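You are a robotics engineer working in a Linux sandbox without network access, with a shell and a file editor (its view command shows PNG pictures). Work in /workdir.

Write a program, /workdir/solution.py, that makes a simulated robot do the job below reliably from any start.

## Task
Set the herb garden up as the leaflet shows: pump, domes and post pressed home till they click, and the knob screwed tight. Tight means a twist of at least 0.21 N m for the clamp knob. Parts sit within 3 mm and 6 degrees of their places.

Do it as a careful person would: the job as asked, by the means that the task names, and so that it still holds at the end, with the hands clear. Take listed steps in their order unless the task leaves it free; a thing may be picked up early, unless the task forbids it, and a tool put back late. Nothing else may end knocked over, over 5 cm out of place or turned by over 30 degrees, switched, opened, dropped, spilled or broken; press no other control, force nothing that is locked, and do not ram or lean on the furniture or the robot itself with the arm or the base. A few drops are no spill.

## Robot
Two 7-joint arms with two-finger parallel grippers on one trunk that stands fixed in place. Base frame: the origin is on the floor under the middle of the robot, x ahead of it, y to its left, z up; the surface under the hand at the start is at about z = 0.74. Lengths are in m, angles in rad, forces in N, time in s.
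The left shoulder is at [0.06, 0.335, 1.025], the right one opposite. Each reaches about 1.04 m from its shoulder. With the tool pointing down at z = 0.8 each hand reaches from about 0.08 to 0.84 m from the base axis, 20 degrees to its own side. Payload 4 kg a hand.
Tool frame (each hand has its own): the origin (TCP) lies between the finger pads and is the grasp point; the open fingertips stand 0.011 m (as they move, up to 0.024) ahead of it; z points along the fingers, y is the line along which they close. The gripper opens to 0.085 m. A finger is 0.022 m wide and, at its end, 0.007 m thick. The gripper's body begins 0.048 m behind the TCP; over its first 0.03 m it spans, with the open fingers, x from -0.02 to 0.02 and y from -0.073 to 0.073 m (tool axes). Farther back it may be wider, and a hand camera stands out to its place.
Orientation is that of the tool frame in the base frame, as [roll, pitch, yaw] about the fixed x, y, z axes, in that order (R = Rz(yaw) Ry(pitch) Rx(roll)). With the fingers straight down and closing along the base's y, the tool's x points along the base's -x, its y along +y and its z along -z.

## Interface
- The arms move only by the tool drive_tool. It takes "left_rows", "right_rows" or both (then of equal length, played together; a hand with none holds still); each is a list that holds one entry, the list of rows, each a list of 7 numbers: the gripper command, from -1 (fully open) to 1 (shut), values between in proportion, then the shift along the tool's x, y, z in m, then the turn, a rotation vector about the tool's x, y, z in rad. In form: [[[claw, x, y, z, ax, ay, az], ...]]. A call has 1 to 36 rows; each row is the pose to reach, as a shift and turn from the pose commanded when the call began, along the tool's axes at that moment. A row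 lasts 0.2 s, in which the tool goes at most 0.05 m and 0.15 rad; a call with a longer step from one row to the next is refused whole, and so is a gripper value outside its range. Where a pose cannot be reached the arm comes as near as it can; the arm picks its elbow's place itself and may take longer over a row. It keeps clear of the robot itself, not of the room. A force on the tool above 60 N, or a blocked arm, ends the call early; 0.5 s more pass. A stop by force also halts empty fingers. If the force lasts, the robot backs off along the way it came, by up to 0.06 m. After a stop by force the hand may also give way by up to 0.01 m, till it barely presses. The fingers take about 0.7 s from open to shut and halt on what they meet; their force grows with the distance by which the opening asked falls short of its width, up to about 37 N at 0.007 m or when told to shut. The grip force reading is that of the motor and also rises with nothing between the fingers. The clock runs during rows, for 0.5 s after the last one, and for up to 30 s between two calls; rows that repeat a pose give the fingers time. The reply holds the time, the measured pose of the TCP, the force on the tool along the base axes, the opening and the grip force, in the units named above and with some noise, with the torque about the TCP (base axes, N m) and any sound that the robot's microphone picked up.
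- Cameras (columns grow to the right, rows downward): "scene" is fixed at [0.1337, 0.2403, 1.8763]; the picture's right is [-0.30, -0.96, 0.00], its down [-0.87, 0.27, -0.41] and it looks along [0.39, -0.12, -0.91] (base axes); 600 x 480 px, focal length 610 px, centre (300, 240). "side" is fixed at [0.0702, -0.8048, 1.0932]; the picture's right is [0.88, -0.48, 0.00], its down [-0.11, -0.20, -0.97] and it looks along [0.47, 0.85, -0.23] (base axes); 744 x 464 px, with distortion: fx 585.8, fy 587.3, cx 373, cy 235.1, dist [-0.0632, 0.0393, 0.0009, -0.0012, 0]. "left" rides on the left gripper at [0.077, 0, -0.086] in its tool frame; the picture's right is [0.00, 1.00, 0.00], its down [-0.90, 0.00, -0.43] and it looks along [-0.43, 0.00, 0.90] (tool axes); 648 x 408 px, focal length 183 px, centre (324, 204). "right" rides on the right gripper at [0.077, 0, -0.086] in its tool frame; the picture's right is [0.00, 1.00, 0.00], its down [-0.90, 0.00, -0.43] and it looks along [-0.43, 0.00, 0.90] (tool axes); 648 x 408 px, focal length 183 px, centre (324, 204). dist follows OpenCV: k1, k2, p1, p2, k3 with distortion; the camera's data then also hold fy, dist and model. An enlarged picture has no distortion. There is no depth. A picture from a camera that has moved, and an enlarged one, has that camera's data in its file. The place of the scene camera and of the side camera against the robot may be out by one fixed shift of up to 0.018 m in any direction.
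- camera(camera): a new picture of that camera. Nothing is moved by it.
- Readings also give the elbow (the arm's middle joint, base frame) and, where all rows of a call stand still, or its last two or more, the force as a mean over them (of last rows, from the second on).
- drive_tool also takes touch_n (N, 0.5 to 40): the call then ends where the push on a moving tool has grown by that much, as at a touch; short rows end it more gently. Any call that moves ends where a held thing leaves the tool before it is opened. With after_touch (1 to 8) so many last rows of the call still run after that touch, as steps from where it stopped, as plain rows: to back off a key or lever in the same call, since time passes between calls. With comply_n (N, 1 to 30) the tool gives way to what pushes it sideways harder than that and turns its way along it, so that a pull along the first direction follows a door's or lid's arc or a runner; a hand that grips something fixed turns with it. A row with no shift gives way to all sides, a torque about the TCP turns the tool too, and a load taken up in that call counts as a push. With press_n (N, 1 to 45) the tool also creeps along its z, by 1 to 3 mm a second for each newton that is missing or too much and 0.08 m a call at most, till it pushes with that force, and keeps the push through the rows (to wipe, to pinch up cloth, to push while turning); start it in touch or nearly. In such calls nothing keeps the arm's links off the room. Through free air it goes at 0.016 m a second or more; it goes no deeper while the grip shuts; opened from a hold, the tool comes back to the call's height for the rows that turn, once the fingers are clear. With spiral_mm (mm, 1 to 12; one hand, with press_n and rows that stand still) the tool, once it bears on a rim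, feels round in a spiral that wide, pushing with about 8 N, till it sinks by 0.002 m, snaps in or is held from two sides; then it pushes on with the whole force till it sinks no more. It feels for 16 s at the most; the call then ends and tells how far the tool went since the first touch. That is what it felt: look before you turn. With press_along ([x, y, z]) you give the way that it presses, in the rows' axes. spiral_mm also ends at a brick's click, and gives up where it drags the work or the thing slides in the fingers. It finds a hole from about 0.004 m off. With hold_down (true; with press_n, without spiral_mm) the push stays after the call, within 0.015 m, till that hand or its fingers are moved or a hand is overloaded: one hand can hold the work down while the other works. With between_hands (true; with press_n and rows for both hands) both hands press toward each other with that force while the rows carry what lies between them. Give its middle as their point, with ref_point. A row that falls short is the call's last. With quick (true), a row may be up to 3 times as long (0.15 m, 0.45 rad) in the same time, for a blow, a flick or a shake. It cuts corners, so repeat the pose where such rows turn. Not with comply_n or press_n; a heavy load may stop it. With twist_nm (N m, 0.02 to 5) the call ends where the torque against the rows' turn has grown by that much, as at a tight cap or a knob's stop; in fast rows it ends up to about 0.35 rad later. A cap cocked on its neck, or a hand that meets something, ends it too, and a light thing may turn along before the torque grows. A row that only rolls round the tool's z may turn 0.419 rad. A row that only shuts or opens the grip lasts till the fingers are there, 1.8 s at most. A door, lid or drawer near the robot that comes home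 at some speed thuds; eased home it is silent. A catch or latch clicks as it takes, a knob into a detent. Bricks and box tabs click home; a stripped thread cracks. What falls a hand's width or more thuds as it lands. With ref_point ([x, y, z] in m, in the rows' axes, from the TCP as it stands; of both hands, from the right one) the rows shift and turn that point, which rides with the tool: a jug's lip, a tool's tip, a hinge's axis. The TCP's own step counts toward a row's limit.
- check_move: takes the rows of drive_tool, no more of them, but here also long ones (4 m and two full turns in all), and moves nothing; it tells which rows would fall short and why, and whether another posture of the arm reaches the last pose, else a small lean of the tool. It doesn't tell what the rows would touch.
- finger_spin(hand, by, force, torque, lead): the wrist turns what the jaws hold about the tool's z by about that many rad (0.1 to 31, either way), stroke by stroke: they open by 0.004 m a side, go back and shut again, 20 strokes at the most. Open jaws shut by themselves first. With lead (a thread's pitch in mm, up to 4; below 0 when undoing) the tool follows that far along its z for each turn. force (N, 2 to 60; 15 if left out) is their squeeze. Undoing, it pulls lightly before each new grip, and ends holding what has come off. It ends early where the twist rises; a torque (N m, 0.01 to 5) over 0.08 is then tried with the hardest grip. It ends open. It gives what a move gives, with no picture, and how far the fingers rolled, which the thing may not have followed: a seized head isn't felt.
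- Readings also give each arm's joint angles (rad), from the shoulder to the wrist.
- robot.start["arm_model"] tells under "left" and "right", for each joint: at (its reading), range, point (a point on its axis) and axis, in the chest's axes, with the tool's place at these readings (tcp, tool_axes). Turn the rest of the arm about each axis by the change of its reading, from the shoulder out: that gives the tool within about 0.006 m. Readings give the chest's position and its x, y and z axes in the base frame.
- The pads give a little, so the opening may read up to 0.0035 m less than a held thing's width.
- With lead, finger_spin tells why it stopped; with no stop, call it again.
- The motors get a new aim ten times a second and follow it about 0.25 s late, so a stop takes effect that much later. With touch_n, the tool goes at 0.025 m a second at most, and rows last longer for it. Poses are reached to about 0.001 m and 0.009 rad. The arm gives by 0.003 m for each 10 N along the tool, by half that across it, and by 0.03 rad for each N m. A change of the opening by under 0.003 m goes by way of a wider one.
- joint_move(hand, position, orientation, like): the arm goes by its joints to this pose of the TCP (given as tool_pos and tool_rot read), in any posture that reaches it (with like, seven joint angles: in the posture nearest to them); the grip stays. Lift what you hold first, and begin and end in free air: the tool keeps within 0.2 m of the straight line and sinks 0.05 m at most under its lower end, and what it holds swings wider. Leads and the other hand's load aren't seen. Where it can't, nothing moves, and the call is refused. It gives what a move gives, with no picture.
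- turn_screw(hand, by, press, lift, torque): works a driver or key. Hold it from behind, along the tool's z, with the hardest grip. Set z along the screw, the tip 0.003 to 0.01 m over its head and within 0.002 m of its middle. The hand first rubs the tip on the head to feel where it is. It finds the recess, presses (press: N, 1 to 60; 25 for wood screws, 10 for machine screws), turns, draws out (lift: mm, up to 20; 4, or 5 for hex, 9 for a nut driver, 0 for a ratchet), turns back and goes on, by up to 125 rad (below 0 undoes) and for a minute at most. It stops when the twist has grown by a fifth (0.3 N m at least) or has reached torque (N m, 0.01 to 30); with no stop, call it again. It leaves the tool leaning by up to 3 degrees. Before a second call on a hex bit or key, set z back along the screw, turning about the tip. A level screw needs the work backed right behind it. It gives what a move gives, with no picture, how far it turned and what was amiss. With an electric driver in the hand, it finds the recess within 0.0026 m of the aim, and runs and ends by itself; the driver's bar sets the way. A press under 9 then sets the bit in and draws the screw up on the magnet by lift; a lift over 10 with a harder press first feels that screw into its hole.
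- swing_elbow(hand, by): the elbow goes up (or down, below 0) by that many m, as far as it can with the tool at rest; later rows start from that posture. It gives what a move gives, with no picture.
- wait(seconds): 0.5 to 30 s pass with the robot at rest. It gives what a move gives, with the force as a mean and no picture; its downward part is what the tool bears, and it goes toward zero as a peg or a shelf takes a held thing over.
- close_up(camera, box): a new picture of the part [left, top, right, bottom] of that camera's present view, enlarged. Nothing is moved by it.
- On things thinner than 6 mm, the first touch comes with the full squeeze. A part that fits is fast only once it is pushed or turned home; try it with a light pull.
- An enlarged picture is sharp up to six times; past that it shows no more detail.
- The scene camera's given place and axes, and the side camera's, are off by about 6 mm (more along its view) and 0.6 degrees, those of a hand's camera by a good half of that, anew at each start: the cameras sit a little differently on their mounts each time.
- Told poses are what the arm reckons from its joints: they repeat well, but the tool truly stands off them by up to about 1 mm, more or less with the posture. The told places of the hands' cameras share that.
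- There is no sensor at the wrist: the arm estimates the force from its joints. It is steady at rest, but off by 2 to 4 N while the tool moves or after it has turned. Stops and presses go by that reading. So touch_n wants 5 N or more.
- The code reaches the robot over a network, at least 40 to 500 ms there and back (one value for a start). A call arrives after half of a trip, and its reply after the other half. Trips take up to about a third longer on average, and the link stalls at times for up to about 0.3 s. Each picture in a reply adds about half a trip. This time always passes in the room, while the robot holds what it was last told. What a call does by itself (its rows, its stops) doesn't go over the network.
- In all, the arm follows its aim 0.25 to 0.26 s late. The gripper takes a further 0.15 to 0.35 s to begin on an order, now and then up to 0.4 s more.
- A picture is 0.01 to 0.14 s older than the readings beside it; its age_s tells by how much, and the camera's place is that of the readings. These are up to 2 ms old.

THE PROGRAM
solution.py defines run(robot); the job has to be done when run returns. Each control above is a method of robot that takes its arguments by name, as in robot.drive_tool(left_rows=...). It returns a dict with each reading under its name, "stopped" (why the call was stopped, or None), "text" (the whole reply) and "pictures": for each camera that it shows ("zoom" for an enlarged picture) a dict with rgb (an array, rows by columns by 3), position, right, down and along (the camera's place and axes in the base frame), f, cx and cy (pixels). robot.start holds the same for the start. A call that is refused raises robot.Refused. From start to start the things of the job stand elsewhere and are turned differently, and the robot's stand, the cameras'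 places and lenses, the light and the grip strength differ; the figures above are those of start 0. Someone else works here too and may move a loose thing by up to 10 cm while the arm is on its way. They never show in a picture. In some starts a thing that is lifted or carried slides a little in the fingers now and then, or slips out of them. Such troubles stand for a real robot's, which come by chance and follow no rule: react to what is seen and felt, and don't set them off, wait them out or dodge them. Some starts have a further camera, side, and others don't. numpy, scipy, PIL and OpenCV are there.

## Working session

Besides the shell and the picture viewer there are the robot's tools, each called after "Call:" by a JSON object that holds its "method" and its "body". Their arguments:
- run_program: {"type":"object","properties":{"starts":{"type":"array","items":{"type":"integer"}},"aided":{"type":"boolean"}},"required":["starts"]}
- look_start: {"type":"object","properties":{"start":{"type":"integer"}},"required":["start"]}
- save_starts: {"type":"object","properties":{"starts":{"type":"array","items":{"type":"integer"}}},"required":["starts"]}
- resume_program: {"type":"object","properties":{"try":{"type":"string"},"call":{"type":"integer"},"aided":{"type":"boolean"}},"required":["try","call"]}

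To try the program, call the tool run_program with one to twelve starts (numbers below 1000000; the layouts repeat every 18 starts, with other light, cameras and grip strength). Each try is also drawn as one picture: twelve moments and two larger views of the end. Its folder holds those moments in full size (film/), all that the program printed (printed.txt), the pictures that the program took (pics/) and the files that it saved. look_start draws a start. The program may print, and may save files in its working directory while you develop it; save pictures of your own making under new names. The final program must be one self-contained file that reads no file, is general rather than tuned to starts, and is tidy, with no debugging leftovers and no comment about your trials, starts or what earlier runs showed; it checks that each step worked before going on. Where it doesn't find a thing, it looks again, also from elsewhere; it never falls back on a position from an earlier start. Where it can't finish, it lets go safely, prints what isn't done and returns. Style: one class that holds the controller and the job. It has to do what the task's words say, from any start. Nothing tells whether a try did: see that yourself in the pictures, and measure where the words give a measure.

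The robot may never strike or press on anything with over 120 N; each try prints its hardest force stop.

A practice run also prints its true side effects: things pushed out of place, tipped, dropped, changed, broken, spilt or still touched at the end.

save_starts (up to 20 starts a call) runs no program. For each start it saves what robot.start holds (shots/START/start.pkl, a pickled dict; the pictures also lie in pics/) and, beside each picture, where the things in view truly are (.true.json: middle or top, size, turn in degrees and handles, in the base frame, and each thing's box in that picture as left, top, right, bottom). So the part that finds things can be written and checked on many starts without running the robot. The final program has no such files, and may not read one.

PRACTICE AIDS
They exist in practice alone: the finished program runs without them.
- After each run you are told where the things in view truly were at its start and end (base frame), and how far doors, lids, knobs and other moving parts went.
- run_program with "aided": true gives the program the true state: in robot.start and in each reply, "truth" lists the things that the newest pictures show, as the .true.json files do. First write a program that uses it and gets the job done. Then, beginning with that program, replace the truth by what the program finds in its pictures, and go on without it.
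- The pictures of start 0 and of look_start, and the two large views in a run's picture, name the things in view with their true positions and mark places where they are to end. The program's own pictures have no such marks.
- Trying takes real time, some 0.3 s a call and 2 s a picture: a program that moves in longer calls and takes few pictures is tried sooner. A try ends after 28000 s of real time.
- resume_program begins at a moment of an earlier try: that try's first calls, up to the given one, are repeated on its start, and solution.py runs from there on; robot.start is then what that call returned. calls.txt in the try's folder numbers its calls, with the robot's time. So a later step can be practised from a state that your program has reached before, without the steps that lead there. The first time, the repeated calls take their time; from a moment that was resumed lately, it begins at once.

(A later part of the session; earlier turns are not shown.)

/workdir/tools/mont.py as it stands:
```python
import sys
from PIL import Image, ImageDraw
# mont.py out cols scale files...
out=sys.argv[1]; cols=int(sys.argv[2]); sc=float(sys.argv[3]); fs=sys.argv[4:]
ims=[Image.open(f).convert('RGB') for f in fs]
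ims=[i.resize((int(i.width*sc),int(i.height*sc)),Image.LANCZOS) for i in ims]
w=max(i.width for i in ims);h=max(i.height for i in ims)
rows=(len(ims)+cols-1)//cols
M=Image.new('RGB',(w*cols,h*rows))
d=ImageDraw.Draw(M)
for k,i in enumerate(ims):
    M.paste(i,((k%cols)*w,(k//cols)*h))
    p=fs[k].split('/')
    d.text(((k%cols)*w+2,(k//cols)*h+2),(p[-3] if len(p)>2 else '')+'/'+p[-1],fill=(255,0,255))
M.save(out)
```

Call:
{"method": "run_program", "body": {"starts": [4,7,8], "aided": true}}

```text
start 4: the program ran to its end; ended at 72 s after 44 calls; force stops 0; side effects: none; picture: runs/004_start4/film.png
truly, at the start (base frame, m): herb garden tank middle [0.721, 0.081, 0.78], turned -83.0 degrees; planting deck middle [0.494, 0.424, 0.746], turned 83.0 degrees; net basket middle [0.571, -0.081, 0.765], turned 51.0 degrees; basil seed plug middle [0.721, -0.219, 0.769], turned -113.0 degrees; net basket middle [0.4, -0.235, 0.765], turned -59.0 degrees; basil seed plug middle [0.485, -0.266, 0.769], turned -157.0 degrees; net basket middle [0.772, -0.346, 0.765], turned -14.0 degrees; basil seed plug middle [0.913, -0.213, 0.769], turned 77.0 degrees; grow light hood middle [0.695, 0.447, 0.75], turned -109.0 degrees; water pump middle [0.526, 0.118, 0.755], turned 94.0 degrees; grow dome middle [0.444, 0.128, 0.76], turned 174.0 degrees; grow dome middle [0.466, -0.121, 0.76], turned -38.0 degrees; grow dome middle [0.782, -0.106, 0.76], turned -39.0 degrees; lamp post middle [0.802, 0.273, 0.847], turned -96.0 degrees; clamp knob middle [0.535, 0.215, 0.75], turned 137.0 degrees
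truly, at the end (base frame, m): herb garden tank middle [0.65, 0.111, 0.78], turned -83.0 degrees; planting deck middle [0.494, 0.424, 0.746], turned 83.0 degrees; net basket middle [0.571, -0.081, 0.765], turned 51.0 degrees; basil seed plug middle [0.721, -0.219, 0.769], turned -113.0 degrees; net basket middle [0.4, -0.235, 0.765], turned -59.0 degrees; basil seed plug middle [0.485, -0.266, 0.769], turned -157.0 degrees; net basket middle [0.772, -0.346, 0.765], turned -14.0 degrees; basil seed plug middle [0.913, -0.213, 0.769], turned 77.0 degrees; grow light hood middle [0.695, 0.447, 0.75], turned -109.0 degrees; water pump middle [0.526, 0.118, 0.755], turned 94.0 degrees; grow dome middle [0.444, 0.128, 0.76], turned 174.0 degrees; grow dome middle [0.466, -0.121, 0.76], turned -38.0 degrees; grow dome middle [0.782, -0.106, 0.76], turned -39.0 degrees; lamp post middle [0.802, 0.273, 0.847], turned -96.0 degrees; clamp knob middle [0.535, 0.215, 0.75], turned 137.0 degrees; herb garden leaflet middle [0.953, 0.074, 0.873], turned -90.0 degrees
0.273, 0.757], 'size': [0.066, 0.066, 0.034], 'yaw': -96.0, 'tilt': 0, 'foot_top_z': [0.74, 0.774]}], 'pictures': {}}
{'stopped': None, 'text': 'every row is in reach', 'every row is in reach': '', 'truth': [{'name': 'herb garden tank', 'centre': [0.65, 0.111, 0.78], 'size': [0.25, 0.132, 0.08], 'yaw': -83.0, 'tilt': 0, 'foot_top_z': [0.74, 0.82]}, {'name': 'planting deck', 'centre': [0.494, 0.424, 0.746], 'size': [0.238, 0.084, 0.012], 'yaw': 83.0, 'tilt': 0, 'foot_top_z': [0.74, 0.752]}, {'name': 'net basket', 'centre': [0.571, -0.081, 0.765], 'size': [0.054, 0.054, 0.05], 'yaw': 51.0, 'tilt': 0, 'foot_top_z': [0.74, 0.79]}, {'name': 'basil seed plug', 'centre': [0.721, -0.219, 0.769], 'size': [0.033, 0.033, 0.058],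 'yaw': -113.0, 'tilt': 0, 'foot_top_z': [0.74, 0.798]}, {'name': 'net basket', 'centre': [0.4, -0.235, 0.765], 'size': [0.054, 0.054, 0.05], 'yaw': -59.0, 'tilt': 0, 'foot_top_z': [0.74, 0.79]}, {'name': 'basil seed plug', 'centre': [0.485, -0.266, 0.769], 'size': [0.033, 0.033, 0.058], 'yaw': -157.0, 'tilt': 0, 'foot_top_z': [0.74, 0.798]}, {'name': 'net basket', 'centre': [0.772, -0.346, 0.765], 'size': [0.054, 0.054, 0.05], 'yaw': -14.0, 'tilt': 0, 'foot_top_z': [0.74, 0.79]}, {'name': 'basil seed plug', 'centre': [0.913, -0.213, 0.769], 'size': [0.033, 0.033, 0.058], 'yaw': 77.0, 'tilt': 0, 'foot_top_z': [0.74, 0.798]}, {'name': 'grow light hood', 'centre': [0.695, 0.447, 0.75], 'size': [0.22, 0.104, 0.02], 'yaw': -109.0, 'tilt': 0, 'foot_top_z': [0.74, 0.76]}, {'name': 'water pump', 'centre': [0.526, 0.118, 0.755], 'size': [0.032, 0.026, 0.03], 'yaw': 94.0, 'tilt': 0, 'foot_top_z': [0.74, 0.77]}, {'name': 'grow dome', 'centre': [0.444, 0.128, 0.76], 'size': [0.051, 0.051, 0.04], 'yaw': 174.0, 'tilt': 0, 'foot_top_z': [0.74, 0.78]}, {'name': 'grow dome', 'centre': [0.466, -0.121, 0.76], 'size': [0.051, 0.051, 0.04], 'yaw': -38.0, 'tilt': 0, 'foot_top_z': [0.74, 0.78]}, {'name': 'grow dome', 'centre': [0.782, -0.106, 0.76], 'size': [0.051, 0.051, 0.04], 'yaw': -39.0, 'tilt': 0, 'foot_top_z': [0.74, 0.78]}, {'name': 'lamp post', 'centre': [0.802, 0.273, 0.847], 'size': [0.02, 0.02, 0.203], 'yaw': -96.0, 'tilt': 0, 'foot_top_z': [0.746, 0.949]}, {'name': 'clamp knob', 'centre': [0.535, 0.215, 0.75], 'size': [0.031, 0.031, 0.02], 'yaw': 137.0, 'tilt': 0, 'foot_top_z': [0.74, 0.76]}, {'name': 'packing block', 'centre': [0.802, 0.273, 0.757], 'size': [0.066, 0.066, 0.034], 'yaw': -96.0, 'tilt': 0, 'foot_top_z': [0.74, 0.774]}], 'pictures': {}}

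start 7: the program crashed; ended at 51 s after 23 calls; force stops 0; side effects: none; picture: runs/004_start7/film.png
truly, at the start (base frame, m): herb garden tank middle [0.637, 0.171, 0.78], turned -90.0 degrees; planting deck middle [0.428, 0.459, 0.746], turned 33.0 degrees; net basket middle [0.758, -0.057, 0.765], turned 88.0 degrees; basil seed plug middle [0.424, -0.115, 0.769], turned -60.0 degrees; net basket middle [0.576, -0.347, 0.765], turned -176.0 degrees; basil seed plug middle [0.666, 0.003, 0.769], turned 78.0 degrees; net basket middle [0.509, -0.117, 0.765], turned 64.0 degrees; basil seed plug middle [0.598, -0.17, 0.769], turned -169.0 degrees; grow light hood middle [0.637, 0.442, 0.75], turned -83.0 degrees; water pump middle [0.419, 0.162, 0.755], turned -23.0 degrees; grow dome middle [0.758, 0.2, 0.76], turned 117.0 degrees; grow dome middle [0.511, 0.112, 0.76], turned 49.0 degrees; grow dome middle [0.795, -0.179, 0.76], turned -77.0 degrees; lamp post middle [0.776, 0.365, 0.847], turned -90.0 degrees; clamp knob middle [0.501, 0.188, 0.75], turned -139.0 degrees; packing block middle [0.776, 0.365, 0.757], turned -90.0 degrees
truly, at the end (base frame, m): herb garden tank middle [0.637, 0.171, 0.78], turned -90.0 degrees; planting deck middle [0.428, 0.459, 0.746], turned 33.0 degrees; net basket middle [0.758, -0.057, 0.765], turned 88.0 degrees; basil seed plug middle [0.424, -0.115, 0.769], turned -60.0 degrees; net basket middle [0.576, -0.347, 0.765], turned -176.0 degrees; basil seed plug middle [0.666, 0.003, 0.769], turned 78.0 degrees; net basket middle [0.509, -0.117, 0.765], turned 64.0 degrees; basil seed plug middle [0.598, -0.17, 0.769], turned -169.0 degrees; grow light hood middle [0.637, 0.442, 0.75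], turned -83.0 degrees; water pump middle [0.419, 0.162, 0.755], turned -23.0 degrees; grow dome middle [0.758, 0.2, 0.76], turned 117.0 degrees; grow dome middle [0.511, 0.112, 0.76], turned 49.0 degrees; grow dome middle [0.795, -0.179, 0.76], turned -77.0 degrees; lamp post middle [0.776, 0.365, 0.847], turned -90.0 degrees; clamp knob middle [0.501, 0.188, 0.75], turned -139.0 degrees; packing block middle [0.776, 0.365, 0.757], turned -90.0 degrees
t5.8 r [ 0.4003 -0.5007  1.05  ] e [ 0.3 -0.7  0. ] [-2. -2. -5.] F [0.0, 3.6, 2.3] M [-0.85, 0.24, 0.29] w 0.0851 0.0 []
t7.7 r [ 0.4001 -0.55    0.9   ] e [0.1 0.  0. ] [-0.  4. -2.] F [0.0, 4.6, 1.5] M [-1.05, 0.08, 0.22] w 0.0851 0.0 []
t10.8 r [ 0.4001 -0.55    0.9003] e [0.1 0.  0.3] [-2.  4. -2.] F [0.1, 4.4, 1.5] M [-1.01, 0.1, 0.13] w 0.0 27.2 []
t13.0 r [ 0.4001 -0.55    0.9003] e [0.1 0.  0.3] [-2.  4. -2.] F [0.0, 4.5, 1.6] M [-1.02, 0.06, 0.15] w 0.0851 0.0 []
t18.8 l [0.4281 0.4596 1.0497] e [ 0.1  0.6 -0.3] [-2. -1.  5.] F [3.2, 4.2, -8.5] M [-0.73, 0.37, 0.32] w 0.0851 0.0 []
t21.2 l [0.4257 0.459  0.8599] e [-0.2  0.  -0.1] [-2. -2.  1.] F [4.2, 4.3, -7.9] M [-0.72, 0.69, 0.34] w 0.0851 0.1 []
t25.4 l [0.428  0.457  0.8598] e [ 0.1  0.1 -0.2] [ 2. -4. -4.] F [2.9, 2.8, -6.8] M [-0.49, 0.47, 0.28] w 0.0851 0.0 []
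t28.6 l [0.4182 0.4682 0.9002] e [-0.1  0.3  0.2] [ 3. -3.  0.] F [1.3, 1.9, -3.2] M [-0.3, 0.11, 0.06] w 0.0851 0.1 []
t36.4 l [0.4281 0.4613 0.8604] e [0.2 0.2 0.4] [ 2. -5.  3.] F [4.0, 3.4, -4.3] M [-0.59, 0.59, 0.42] w 0.0851 0.1 []
t40.0 l [0.4363 0.4649 0.8405] e [0.5 0.1 0.5] [-0. -0. -3.] F [0.7, 0.9, -2.2] M [0.03, 0.25, 0.35] w 0.0851 0.0 []
t45.8 l [0.3931 0.459  0.8399] e [ 0.2  0.  -0.1] [ 1. -5. -3.] F [3.3, 6.2, -8.2] M [-0.81, 0.01, -0.36] w 0.0851 0.1 []
t50.4 l [0.3963 0.4544 0.8452] e [ -6.6  21.2 -14.8] [  -6.    0. -627.] F [4.1, 6.4, -7.5] M [-0.84, 0.13, -0.33] w 0.0851 0.1 ['left hand out of reach, approached as far as the arm can: row 2 (row 2: joint 4 at its end (1 is at the shoulder); short by 0.003 m and 0.052 rad)']
Traceback (most recent call last):
  File "solution.py", line 100, in run
    b.go(h,p,yaw,tilt,tail=3); b.zoom(h,d,2)
    ~~~~^^^^^^^^^^^^^^^^^^^^^
  File "solution.py", line 70, in go
    s.last=s.r.drive_tool(**{h+'_rows':[rows]},**kw); s.cmd[h]=c[-1]
           ~~~~~~~~~~~~~~^^^^^^^^^^^^^^^^^^^^^^^^^^^
Refused: row 1 steps farther than a row can; nothing moved

start 8: the program crashed; ended at 45 s after 23 calls; force stops 0; side effects: none; picture: runs/004_start8/film.png
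truly, at the start (base frame, m): herb garden tank middle [0.643, 0.183, 0.78], turned -89.0 degrees; planting deck middle [0.408, 0.422, 0.746], turned -83.0 degrees; net basket middle [0.512, -0.298, 0.765], turned 104.0 degrees; basil seed plug middle [0.593, -0.319, 0.769], turned 54.0 degrees; net basket middle [0.705, -0.06, 0.765], turned 91.0 degrees; basil seed plug middle [0.745, 0.048, 0.769], turned 85.0 degrees; net basket middle [0.53, 0.116, 0.765], turned -9.0 degrees; basil seed plug middle [0.56, -0.193, 0.769], turned -96.0 degrees; grow light hood middle [0.629, 0.494, 0.75], turned -88.0 degrees; water pump middle [0.625, 0.345, 0.755], turned -19.0 degrees; grow dome middle [0.63, -0.244, 0.76], turned -91.0 degrees; grow dome middle [0.556, -0.043, 0.76], turned 106.0 degrees; grow dome middle [0.716, -0.181, 0.76], turned 128.0 degrees; lamp post middle [0.735, 0.36, 0.847], turned -90.0 degrees; clamp knob middle [0.537, 0.257, 0.75], turned -132.0 degrees; packing block middle [0.735, 0.36, 0.757], turned -90.0 degrees
truly, at the end (base frame, m): herb garden tank middle [0.643, 0.183, 0.78], turned -89.0 degrees; planting deck middle [0.408, 0.422, 0.746], turned -83.0 degrees; net basket middle [0.512, -0.298, 0.765], turned 104.0 degrees; basil seed plug middle [0.593, -0.319, 0.769], turned 54.0 degrees; net basket middle [0.705, -0.06, 0.765], turned 91.0 degrees; basil seed plug middle [0.745, 0.048, 0.769], turned 85.0 degrees; net basket middle [0.53, 0.116, 0.765], turned -9.0 degrees; basil seed plug middle [0.56, -0.193, 0.769], turned -96.0 degrees; grow light hood middle [0.629, 0.494, 0.75], turned -88.0 degrees; water pump middle [0.625, 0.345, 0.755], turned -19.0 degrees; grow dome middle [0.63, -0.244, 0.76], turned -91.0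 degrees; grow dome middle [0.556, -0.043, 0.76], turned 106.0 degrees; grow dome middle [0.716, -0.181, 0.76], turned 128.0 degrees; lamp post middle [0.735, 0.36, 0.847], turned -90.0 degrees; clamp knob middle [0.537, 0.257, 0.75], turned -132.0 degrees; packing block middle [0.735, 0.36, 0.757], turned -90.0 degrees
] e [0. 0. 1.] [ 2. -0. -5.] F [0.1, 0.0, -2.8] M [0.54, 0.19, 0.21] w 0.085 0.0 []
t7.5 r [ 0.4002 -0.5502  0.9004] e [ 0.2 -0.2  0.4] [ 1. -0. -2.] F [-0.2, -1.3, -2.0] M [0.76, 0.14, 0.33] w 0.085 0.0 []
t10.2 r [ 0.4002 -0.5502  0.9006] e [ 0.2 -0.2  0.6] [ 1. -0. -2.] F [0.0, -0.4, -2.2] M [0.65, 0.19, 0.34] w 0.0 20.3 []
t12.1 r [ 0.4002 -0.5502  0.9007] e [ 0.2 -0.2  0.7] [ 1. -0. -2.] F [0.1, -0.8, -2.2] M [0.71, 0.18, 0.34] w 0.085 0.0 []
t17.9 l [0.4079 0.4226 1.0507] e [-0.1  0.6  0.7] [-2.  2.  4.] F [0.5, -0.9, 1.5] M [0.01, 0.26, -0.53] w 0.085 0.0 []
t20.1 l [0.4057 0.4217 0.8601] e [-0.2 -0.3  0.1] [1. 0. 0.] F [-0.2, -0.5, 3.1] M [0.02, 0.33, -0.51] w 0.085 0.0 []
t24.1 l [0.4077 0.4204 0.86  ] e [-0.2  0.5  0. ] [-0. -2.  1.] F [-0.3, -0.5, 1.5] M [-0.14, 0.05, -0.3] w 0.085 0.1 []
t27.0 l [0.3981 0.4311 0.9003] e [-0.2  0.2  0.3] [-2. -4. -2.] F [-1.6, 0.5, -0.5] M [-0.24, -0.01, -0.25] w 0.085 0.0 []
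t34.6 l [0.4078 0.4241 0.8601] e [-0.1  0.   0.1] [ 3. -3.  3.] F [-1.3, -0.1, 1.8] M [-0.12, 0.05, -0.3] w 0.085 0.1 []
t37.7 l [0.416  0.4285 0.8396] e [ 0.2  0.7 -0.4] [-4. -1. -1.] F [-0.4, -0.2, 0.9] M [-0.05, 0.04, -0.02] w 0.085 0.0 []
t42.4 l [0.3765 0.4229 0.8406] e [3.6 0.9 0.6] [   5.   39. -204.] F [1.3, 0.0, 2.0] M [0.0, 0.5, -0.25] w 0.085 0.0 ['left hand out of reach, approached as far as the arm can: row 19 (row 19: joint 4 at its end (1 is at the shoulder); short by 0.002 m and 0.087 rad)']
t44.0 l [0.3768 0.4228 0.8405] e [ -6.1  26.6 -19.5] [ -14.   38. -992.] F [-1.4, 0.2, 3.0] M [0.01, 0.2, -0.25] w 0.085 0.0 ['left hand out of reach, approached as far as the arm can: row 1 (row 1: joint 4 at its end (1 is at the shoulder); short by 0.004 m and 0.105 rad)']
Traceback (most recent call last):
  File "solution.py", line 100, in run
    b.go(h,p,yaw,tilt,tail=3); b.zoom(h,d,2)
    ~~~~^^^^^^^^^^^^^^^^^^^^^
  File "solution.py", line 70, in go
    s.last=s.r.drive_tool(**{h+'_rows':[rows]},**kw); s.cmd[h]=c[-1]
           ~~~~~~~~~~~~~~^^^^^^^^^^^^^^^^^^^^^^^^^^^
Refused: row 1 steps farther than a row can; nothing moved
```

```bash
cd /workdir; tail -15 runs/004_start4/printed.txt | cut -c1-420; P=runs/004_start4/pics; ls $P | grep png | tr '\n' ' '; python3 tools/mont.py v/a.png 3 1 $P/003_right.png $P/004_zoom.png $P/006_zoom.png runs/004_start7/pics/00{3_right,4_zoom,6_zoom}.png; grep -h -o '"name": "herb garden leaflet[^}]*' shots/*/pics/*scene.true.json | cut -c30-140; grep -h -o '"name": "[a-z ]*"' shots/*/pics/*.true.json | sort | uniq -c;  grep -h -o '"f": [0-9.]*' shots/*/pics/*left.json | sort | uniq -c; for i in $(seq 0 17); do cut -c1-50,110-170 shots/$i/pics/000_scene.json; done
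```

```text
t54.6 l [0.4501 0.6495 0.9001] e [ 0.1 -0.5  0.1] [-4. -2. -2.] F [0.6, -0.4, -4.2] M [0.17, 0.05, 0.06] w 0.0853 0.1 []
t56.6 l [0.5003 0.4001 1.    ] e [0.3 0.1 0. ] [4. 0. 0.] F [0.8, 0.6, -5.4] M [0.04, 0.16, 0.1] w 0.0853 0.0 []
t59.9 l [0.6551 0.0927 0.9698] e [ 0.1 -0.4 -0.2] [2. 2. 2.] F [0.5, 1.4, -2.9] M [-0.29, 0.2, -0.01] w 0.0403 0.1 []
t61.3 l [0.6551 0.0927 0.8203] e [ 0.1 -0.4  0.3] [ 0. -0. -4.] F [2.5, 0.2, -1.5] M [-0.03, 0.47, 0.06] w 0.0403 0.1 []
t62.7 l [0.6557 0.0928 0.8199] e [ 0.7 -0.3 -0.1] [-1. -4. -4.] F [4.1, -1.0, -2.0] M [-0.1, 0.11, 0.08] w 0.0047 43.4 []
t64.9 l [0.5866 0.1224 0.8199] e [ 1.6 -0.7 -0.1] [-3. -4. -7.] F [7.0, -1.8, -2.8] M [0.33, 0.06, -0.14] w 0.0047 43.4 []
t66.2 l [0.5865 0.1224 0.8199] e [ 1.5 -0.7 -0.1] [-3. -4. -7.] F [6.7, -1.2, -2.8] M [-0.09, 0.08, -0.07] w 0.0047 42.9 []
t68.2 l [0.5847 0.1238 0.8401] e [-0.3  0.7  0.1] [ 4.  4. -3.] F [1.4, 0.4, -14.8] M [-0.14, 1.01, 0.1] w 0.0053 42.8 []
   TRUE herb garden tank [0.65, 0.112, 0.798] -83.0 1 [0.756, 0.841]
t69.5 l [0.5847 0.1231 0.8212] e [-0.3  0.   1.2] [-3. -6. -3.] F [-0.7, -0.1, -11.7] M [0.16, 0.48, 0.19] w 0.0047 43.2 []
t70.8 l [0.5851 0.1229 0.8204] e [ 0.1 -0.2  0.4] [-3.  1. -4.] F [0.7, 0.2, -2.1] M [0.1, 0.19, 0.09] w 0.04 0.0 []
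t72.2 l [0.585  0.1234 0.9707] e [-0.   0.3  0.7] [-3.  1. -4.] F [0.9, 0.6, -3.4] M [0.04, 0.05, -0.09] w 0.04 0.3 []
{'stopped': None, 'text': 'left hand would fall short: row 1 (row 1: joint 4 at its end (1 is at the shoulder); short by 0.16 m and 0.0 rad; no clear posture reaches the last pose from here)', 'left hand would fall short': 'row 1 (row 1: joint 4 at its end (1 is at the shoulder); short by 0.16 m and 0.0 rad; no clear posture reaches the last pose from here)', 'truth': [{'name': 'herb garden tank', 'centre': [0.65, 0.
{'stopped': None, 'text': 'every row is in reach', 'every row is in reach': '', 'truth': [{'name': 'herb garden tank', 'centre': [0.65, 0.111, 0.78], 'size': [0.25, 0.132, 0.08], 'yaw': -83.0, 'tilt': 0, 'foot_top_z': [0.74, 0.82]}, {'name': 'planting deck', 'centre': [0.494, 0.424, 0.746], 'size': [0.238, 0.084, 0.012], 'yaw': 83.0, 'tilt': 0, 'foot_top_z': [0.74, 0.752]}, {'name': 'net basket', 'centre': [0.571, -0
{'stopped': None, 'text': 'every row is in reach', 'every row is in reach': '', 'truth': [{'name': 'herb garden tank', 'centre': [0.65, 0.111, 0.78], 'size': [0.25, 0.132, 0.08], 'yaw': -83.0, 'tilt': 0, 'foot_top_z': [0.74, 0.82]}, {'name': 'planting deck', 'centre': [0.494, 0.424, 0.746], 'size': [0.238, 0.084, 0.012], 'yaw': 83.0, 'tilt': 0, 'foot_top_z': [0.74, 0.752]}, {'name': 'net basket', 'centre': [0.571, -0
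000_left.png 000_right.png 000_scene.png 000_side.png 004_right.png 005_zoom.png 007_zoom.png 013_zoom.png 016_zoom.png 018_zoom.png 021_zoom.png 023_zoom.png 026_zoom.png 028_zoom.png 031_zoom.png 033_left.png 034_zoom.png 036_zoom.png 048_scene.png     216 "name": "basil seed plug"
     72 "name": "clamp knob"
    216 "name": "grow dome"
     72 "name": "grow light hood"
     72 "name": "herb garden tank"
     72 "name": "lamp post"
    216 "name": "net basket"
     32 "name": "packing block"
     72 "name": "planting deck"
     72 "name": "water pump"
     18 "f": 183.3
{"position": [0.1337, 0.2403, 1.8763], "right": [-"along": [0.3871, -0.1197, -0.9143], "f": 609.8, "cx": 300.0,
{"position": [0.2443, -0.0786, 1.8184], "right": [long": [0.358, 0.0932, -0.929], "f": 646.6, "cx": 300.0, "cy"
{"position": [0.3035, -0.2804, 2.1465], "right": ["along": [0.1938, 0.2593, -0.9462], "f": 557.4, "cx": 300.0, 
{"position": [0.5787, 0.0469, 1.893], "right": [-0ng": [-0.0829, -0.0139, -0.9965], "f": 441.1, "cx": 300.0, "c
{"position": [0.3293, -0.0602, 1.8387], "right": [ "along": [0.2778, 0.0392, -0.9598], "f": 519.4, "cx": 300.0,
{"position": [0.1569, 0.1569, 2.2368], "right": [-ong": [0.2752, -0.0017, -0.9614], "f": 659.4, "cx": 300.0, "c
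{"position": [0.3281, -0.043, 1.8584], "right": [0"along": [0.18, 0.0718, -0.981], "f": 526.2, "cx": 300.0, "cy
{"position": [0.0586, 0.049, 2.1702], "right": [0.long": [0.3212, 0.0126, -0.9469], "f": 659.4, "cx": 300.0, "c
{"position": [0.8138, 0.2036, 1.8403], "right": [-ong": [-0.2717, -0.1318, -0.9533], "f": 521.1, "cx": 300.0, "
{"position": [0.4079, -0.0138, 1.8059], "right": [ "along": [0.1354, 0.2524, -0.9581], "f": 544.7, "cx": 300.0,
{"position": [0.3441, -0.263, 2.1282], "right": [0"along": [0.1965, 0.2128, -0.9571], "f": 659.4, "cx": 300.0, 
{"position": [0.4005, 0.2441, 1.875], "right": [-0along": [0.1832, -0.017, -0.9829], "f": 576.5, "cx": 300.0, "
{"position": [0.6558, 0.1072, 1.8604], "right": [-ong": [-0.0627, -0.0893, -0.994], "f": 412.0, "cx": 300.0, "c
{"position": [0.2527, 0.0675, 1.9448], "right": [0"along": [0.1838, 0.0274, -0.9826], "f": 560.7, "cx": 300.0, 
{"position": [0.3535, 0.0909, 1.8992], "right": [-"along": [0.1851, -0.0101, -0.9827], "f": 583.6, "cx": 300.0,
{"position": [0.374, 0.0077, 1.8795], "right": [0.along": [0.1789, 0.0463, -0.9828], "f": 553.6, "cx": 300.0, "
{"position": [0.3906, 0.0327, 1.9068], "right": [-"along": [0.157, -0.0378, -0.9869], "f": 525.3, "cx": 300.0, 
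{"position": [0.3878, 0.3085, 1.9274], "right": [-along": [0.1633, -0.0092, -0.9865], "f": 583.6, "cx": 300.0, Traceback (most recent call last):
  File "/workdir/tools/mont.py", line 5, in <module>
    ims=[Image.open(f).convert('RGB') for f in fs]
         ~~~~~~~~~~^^^
    fp = builtins.open(filename, "rb")
FileNotFoundError: [Errno 2] No such file or directory: 'runs/004_start4/pics/003_right.png'
```

View /workdir/v/a.png

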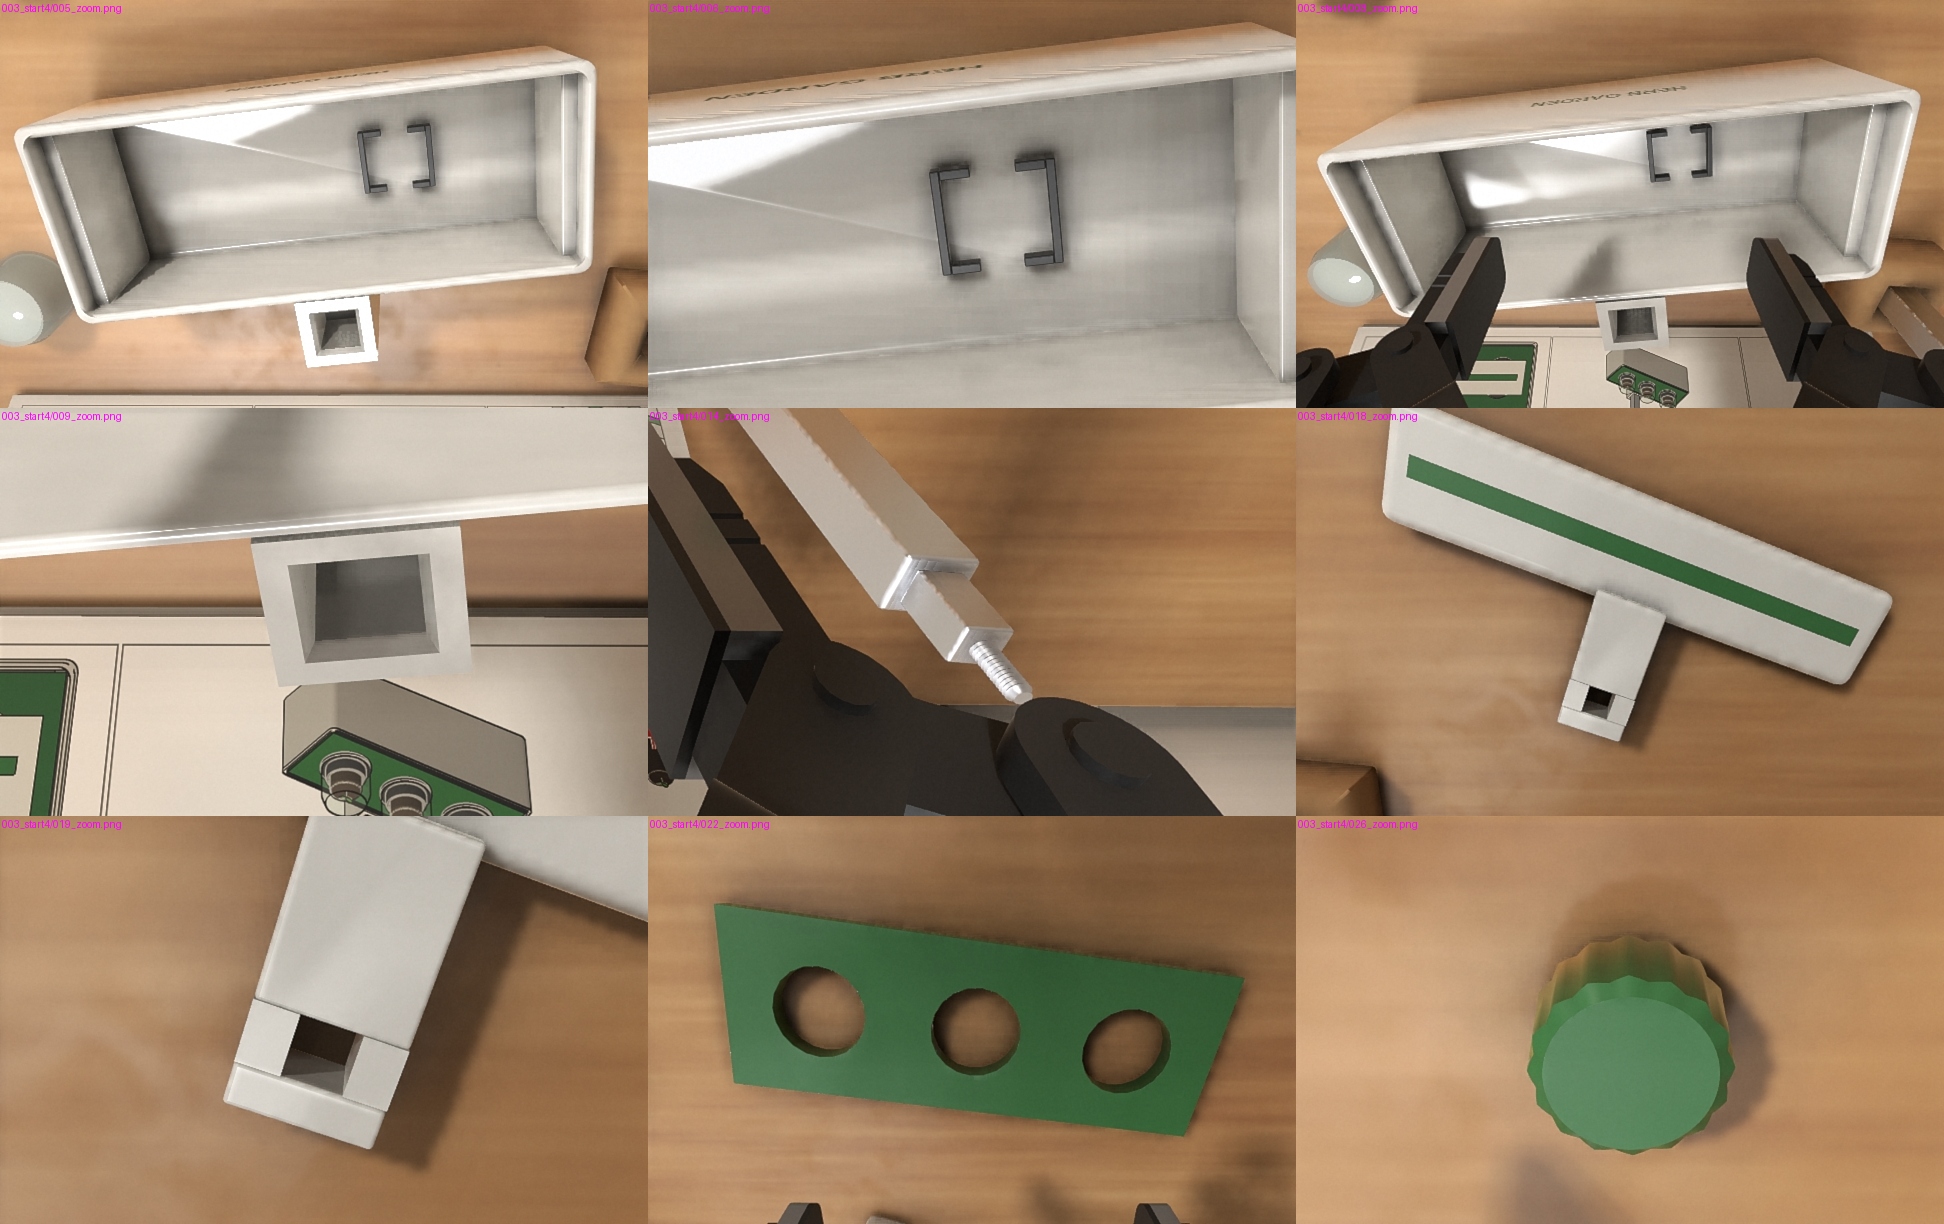

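```bash
cd /workdir; rm v/a.png; P=runs/004_start4/pics; Q=runs/004_start7/pics; python3 tools/mont.py v/a.png 3 0.9 $P/004_right.png $P/005_zoom.png $P/007_zoom.png $(ls $Q/*.png | sed -n 5,7p)
```

```text
(no output)
```

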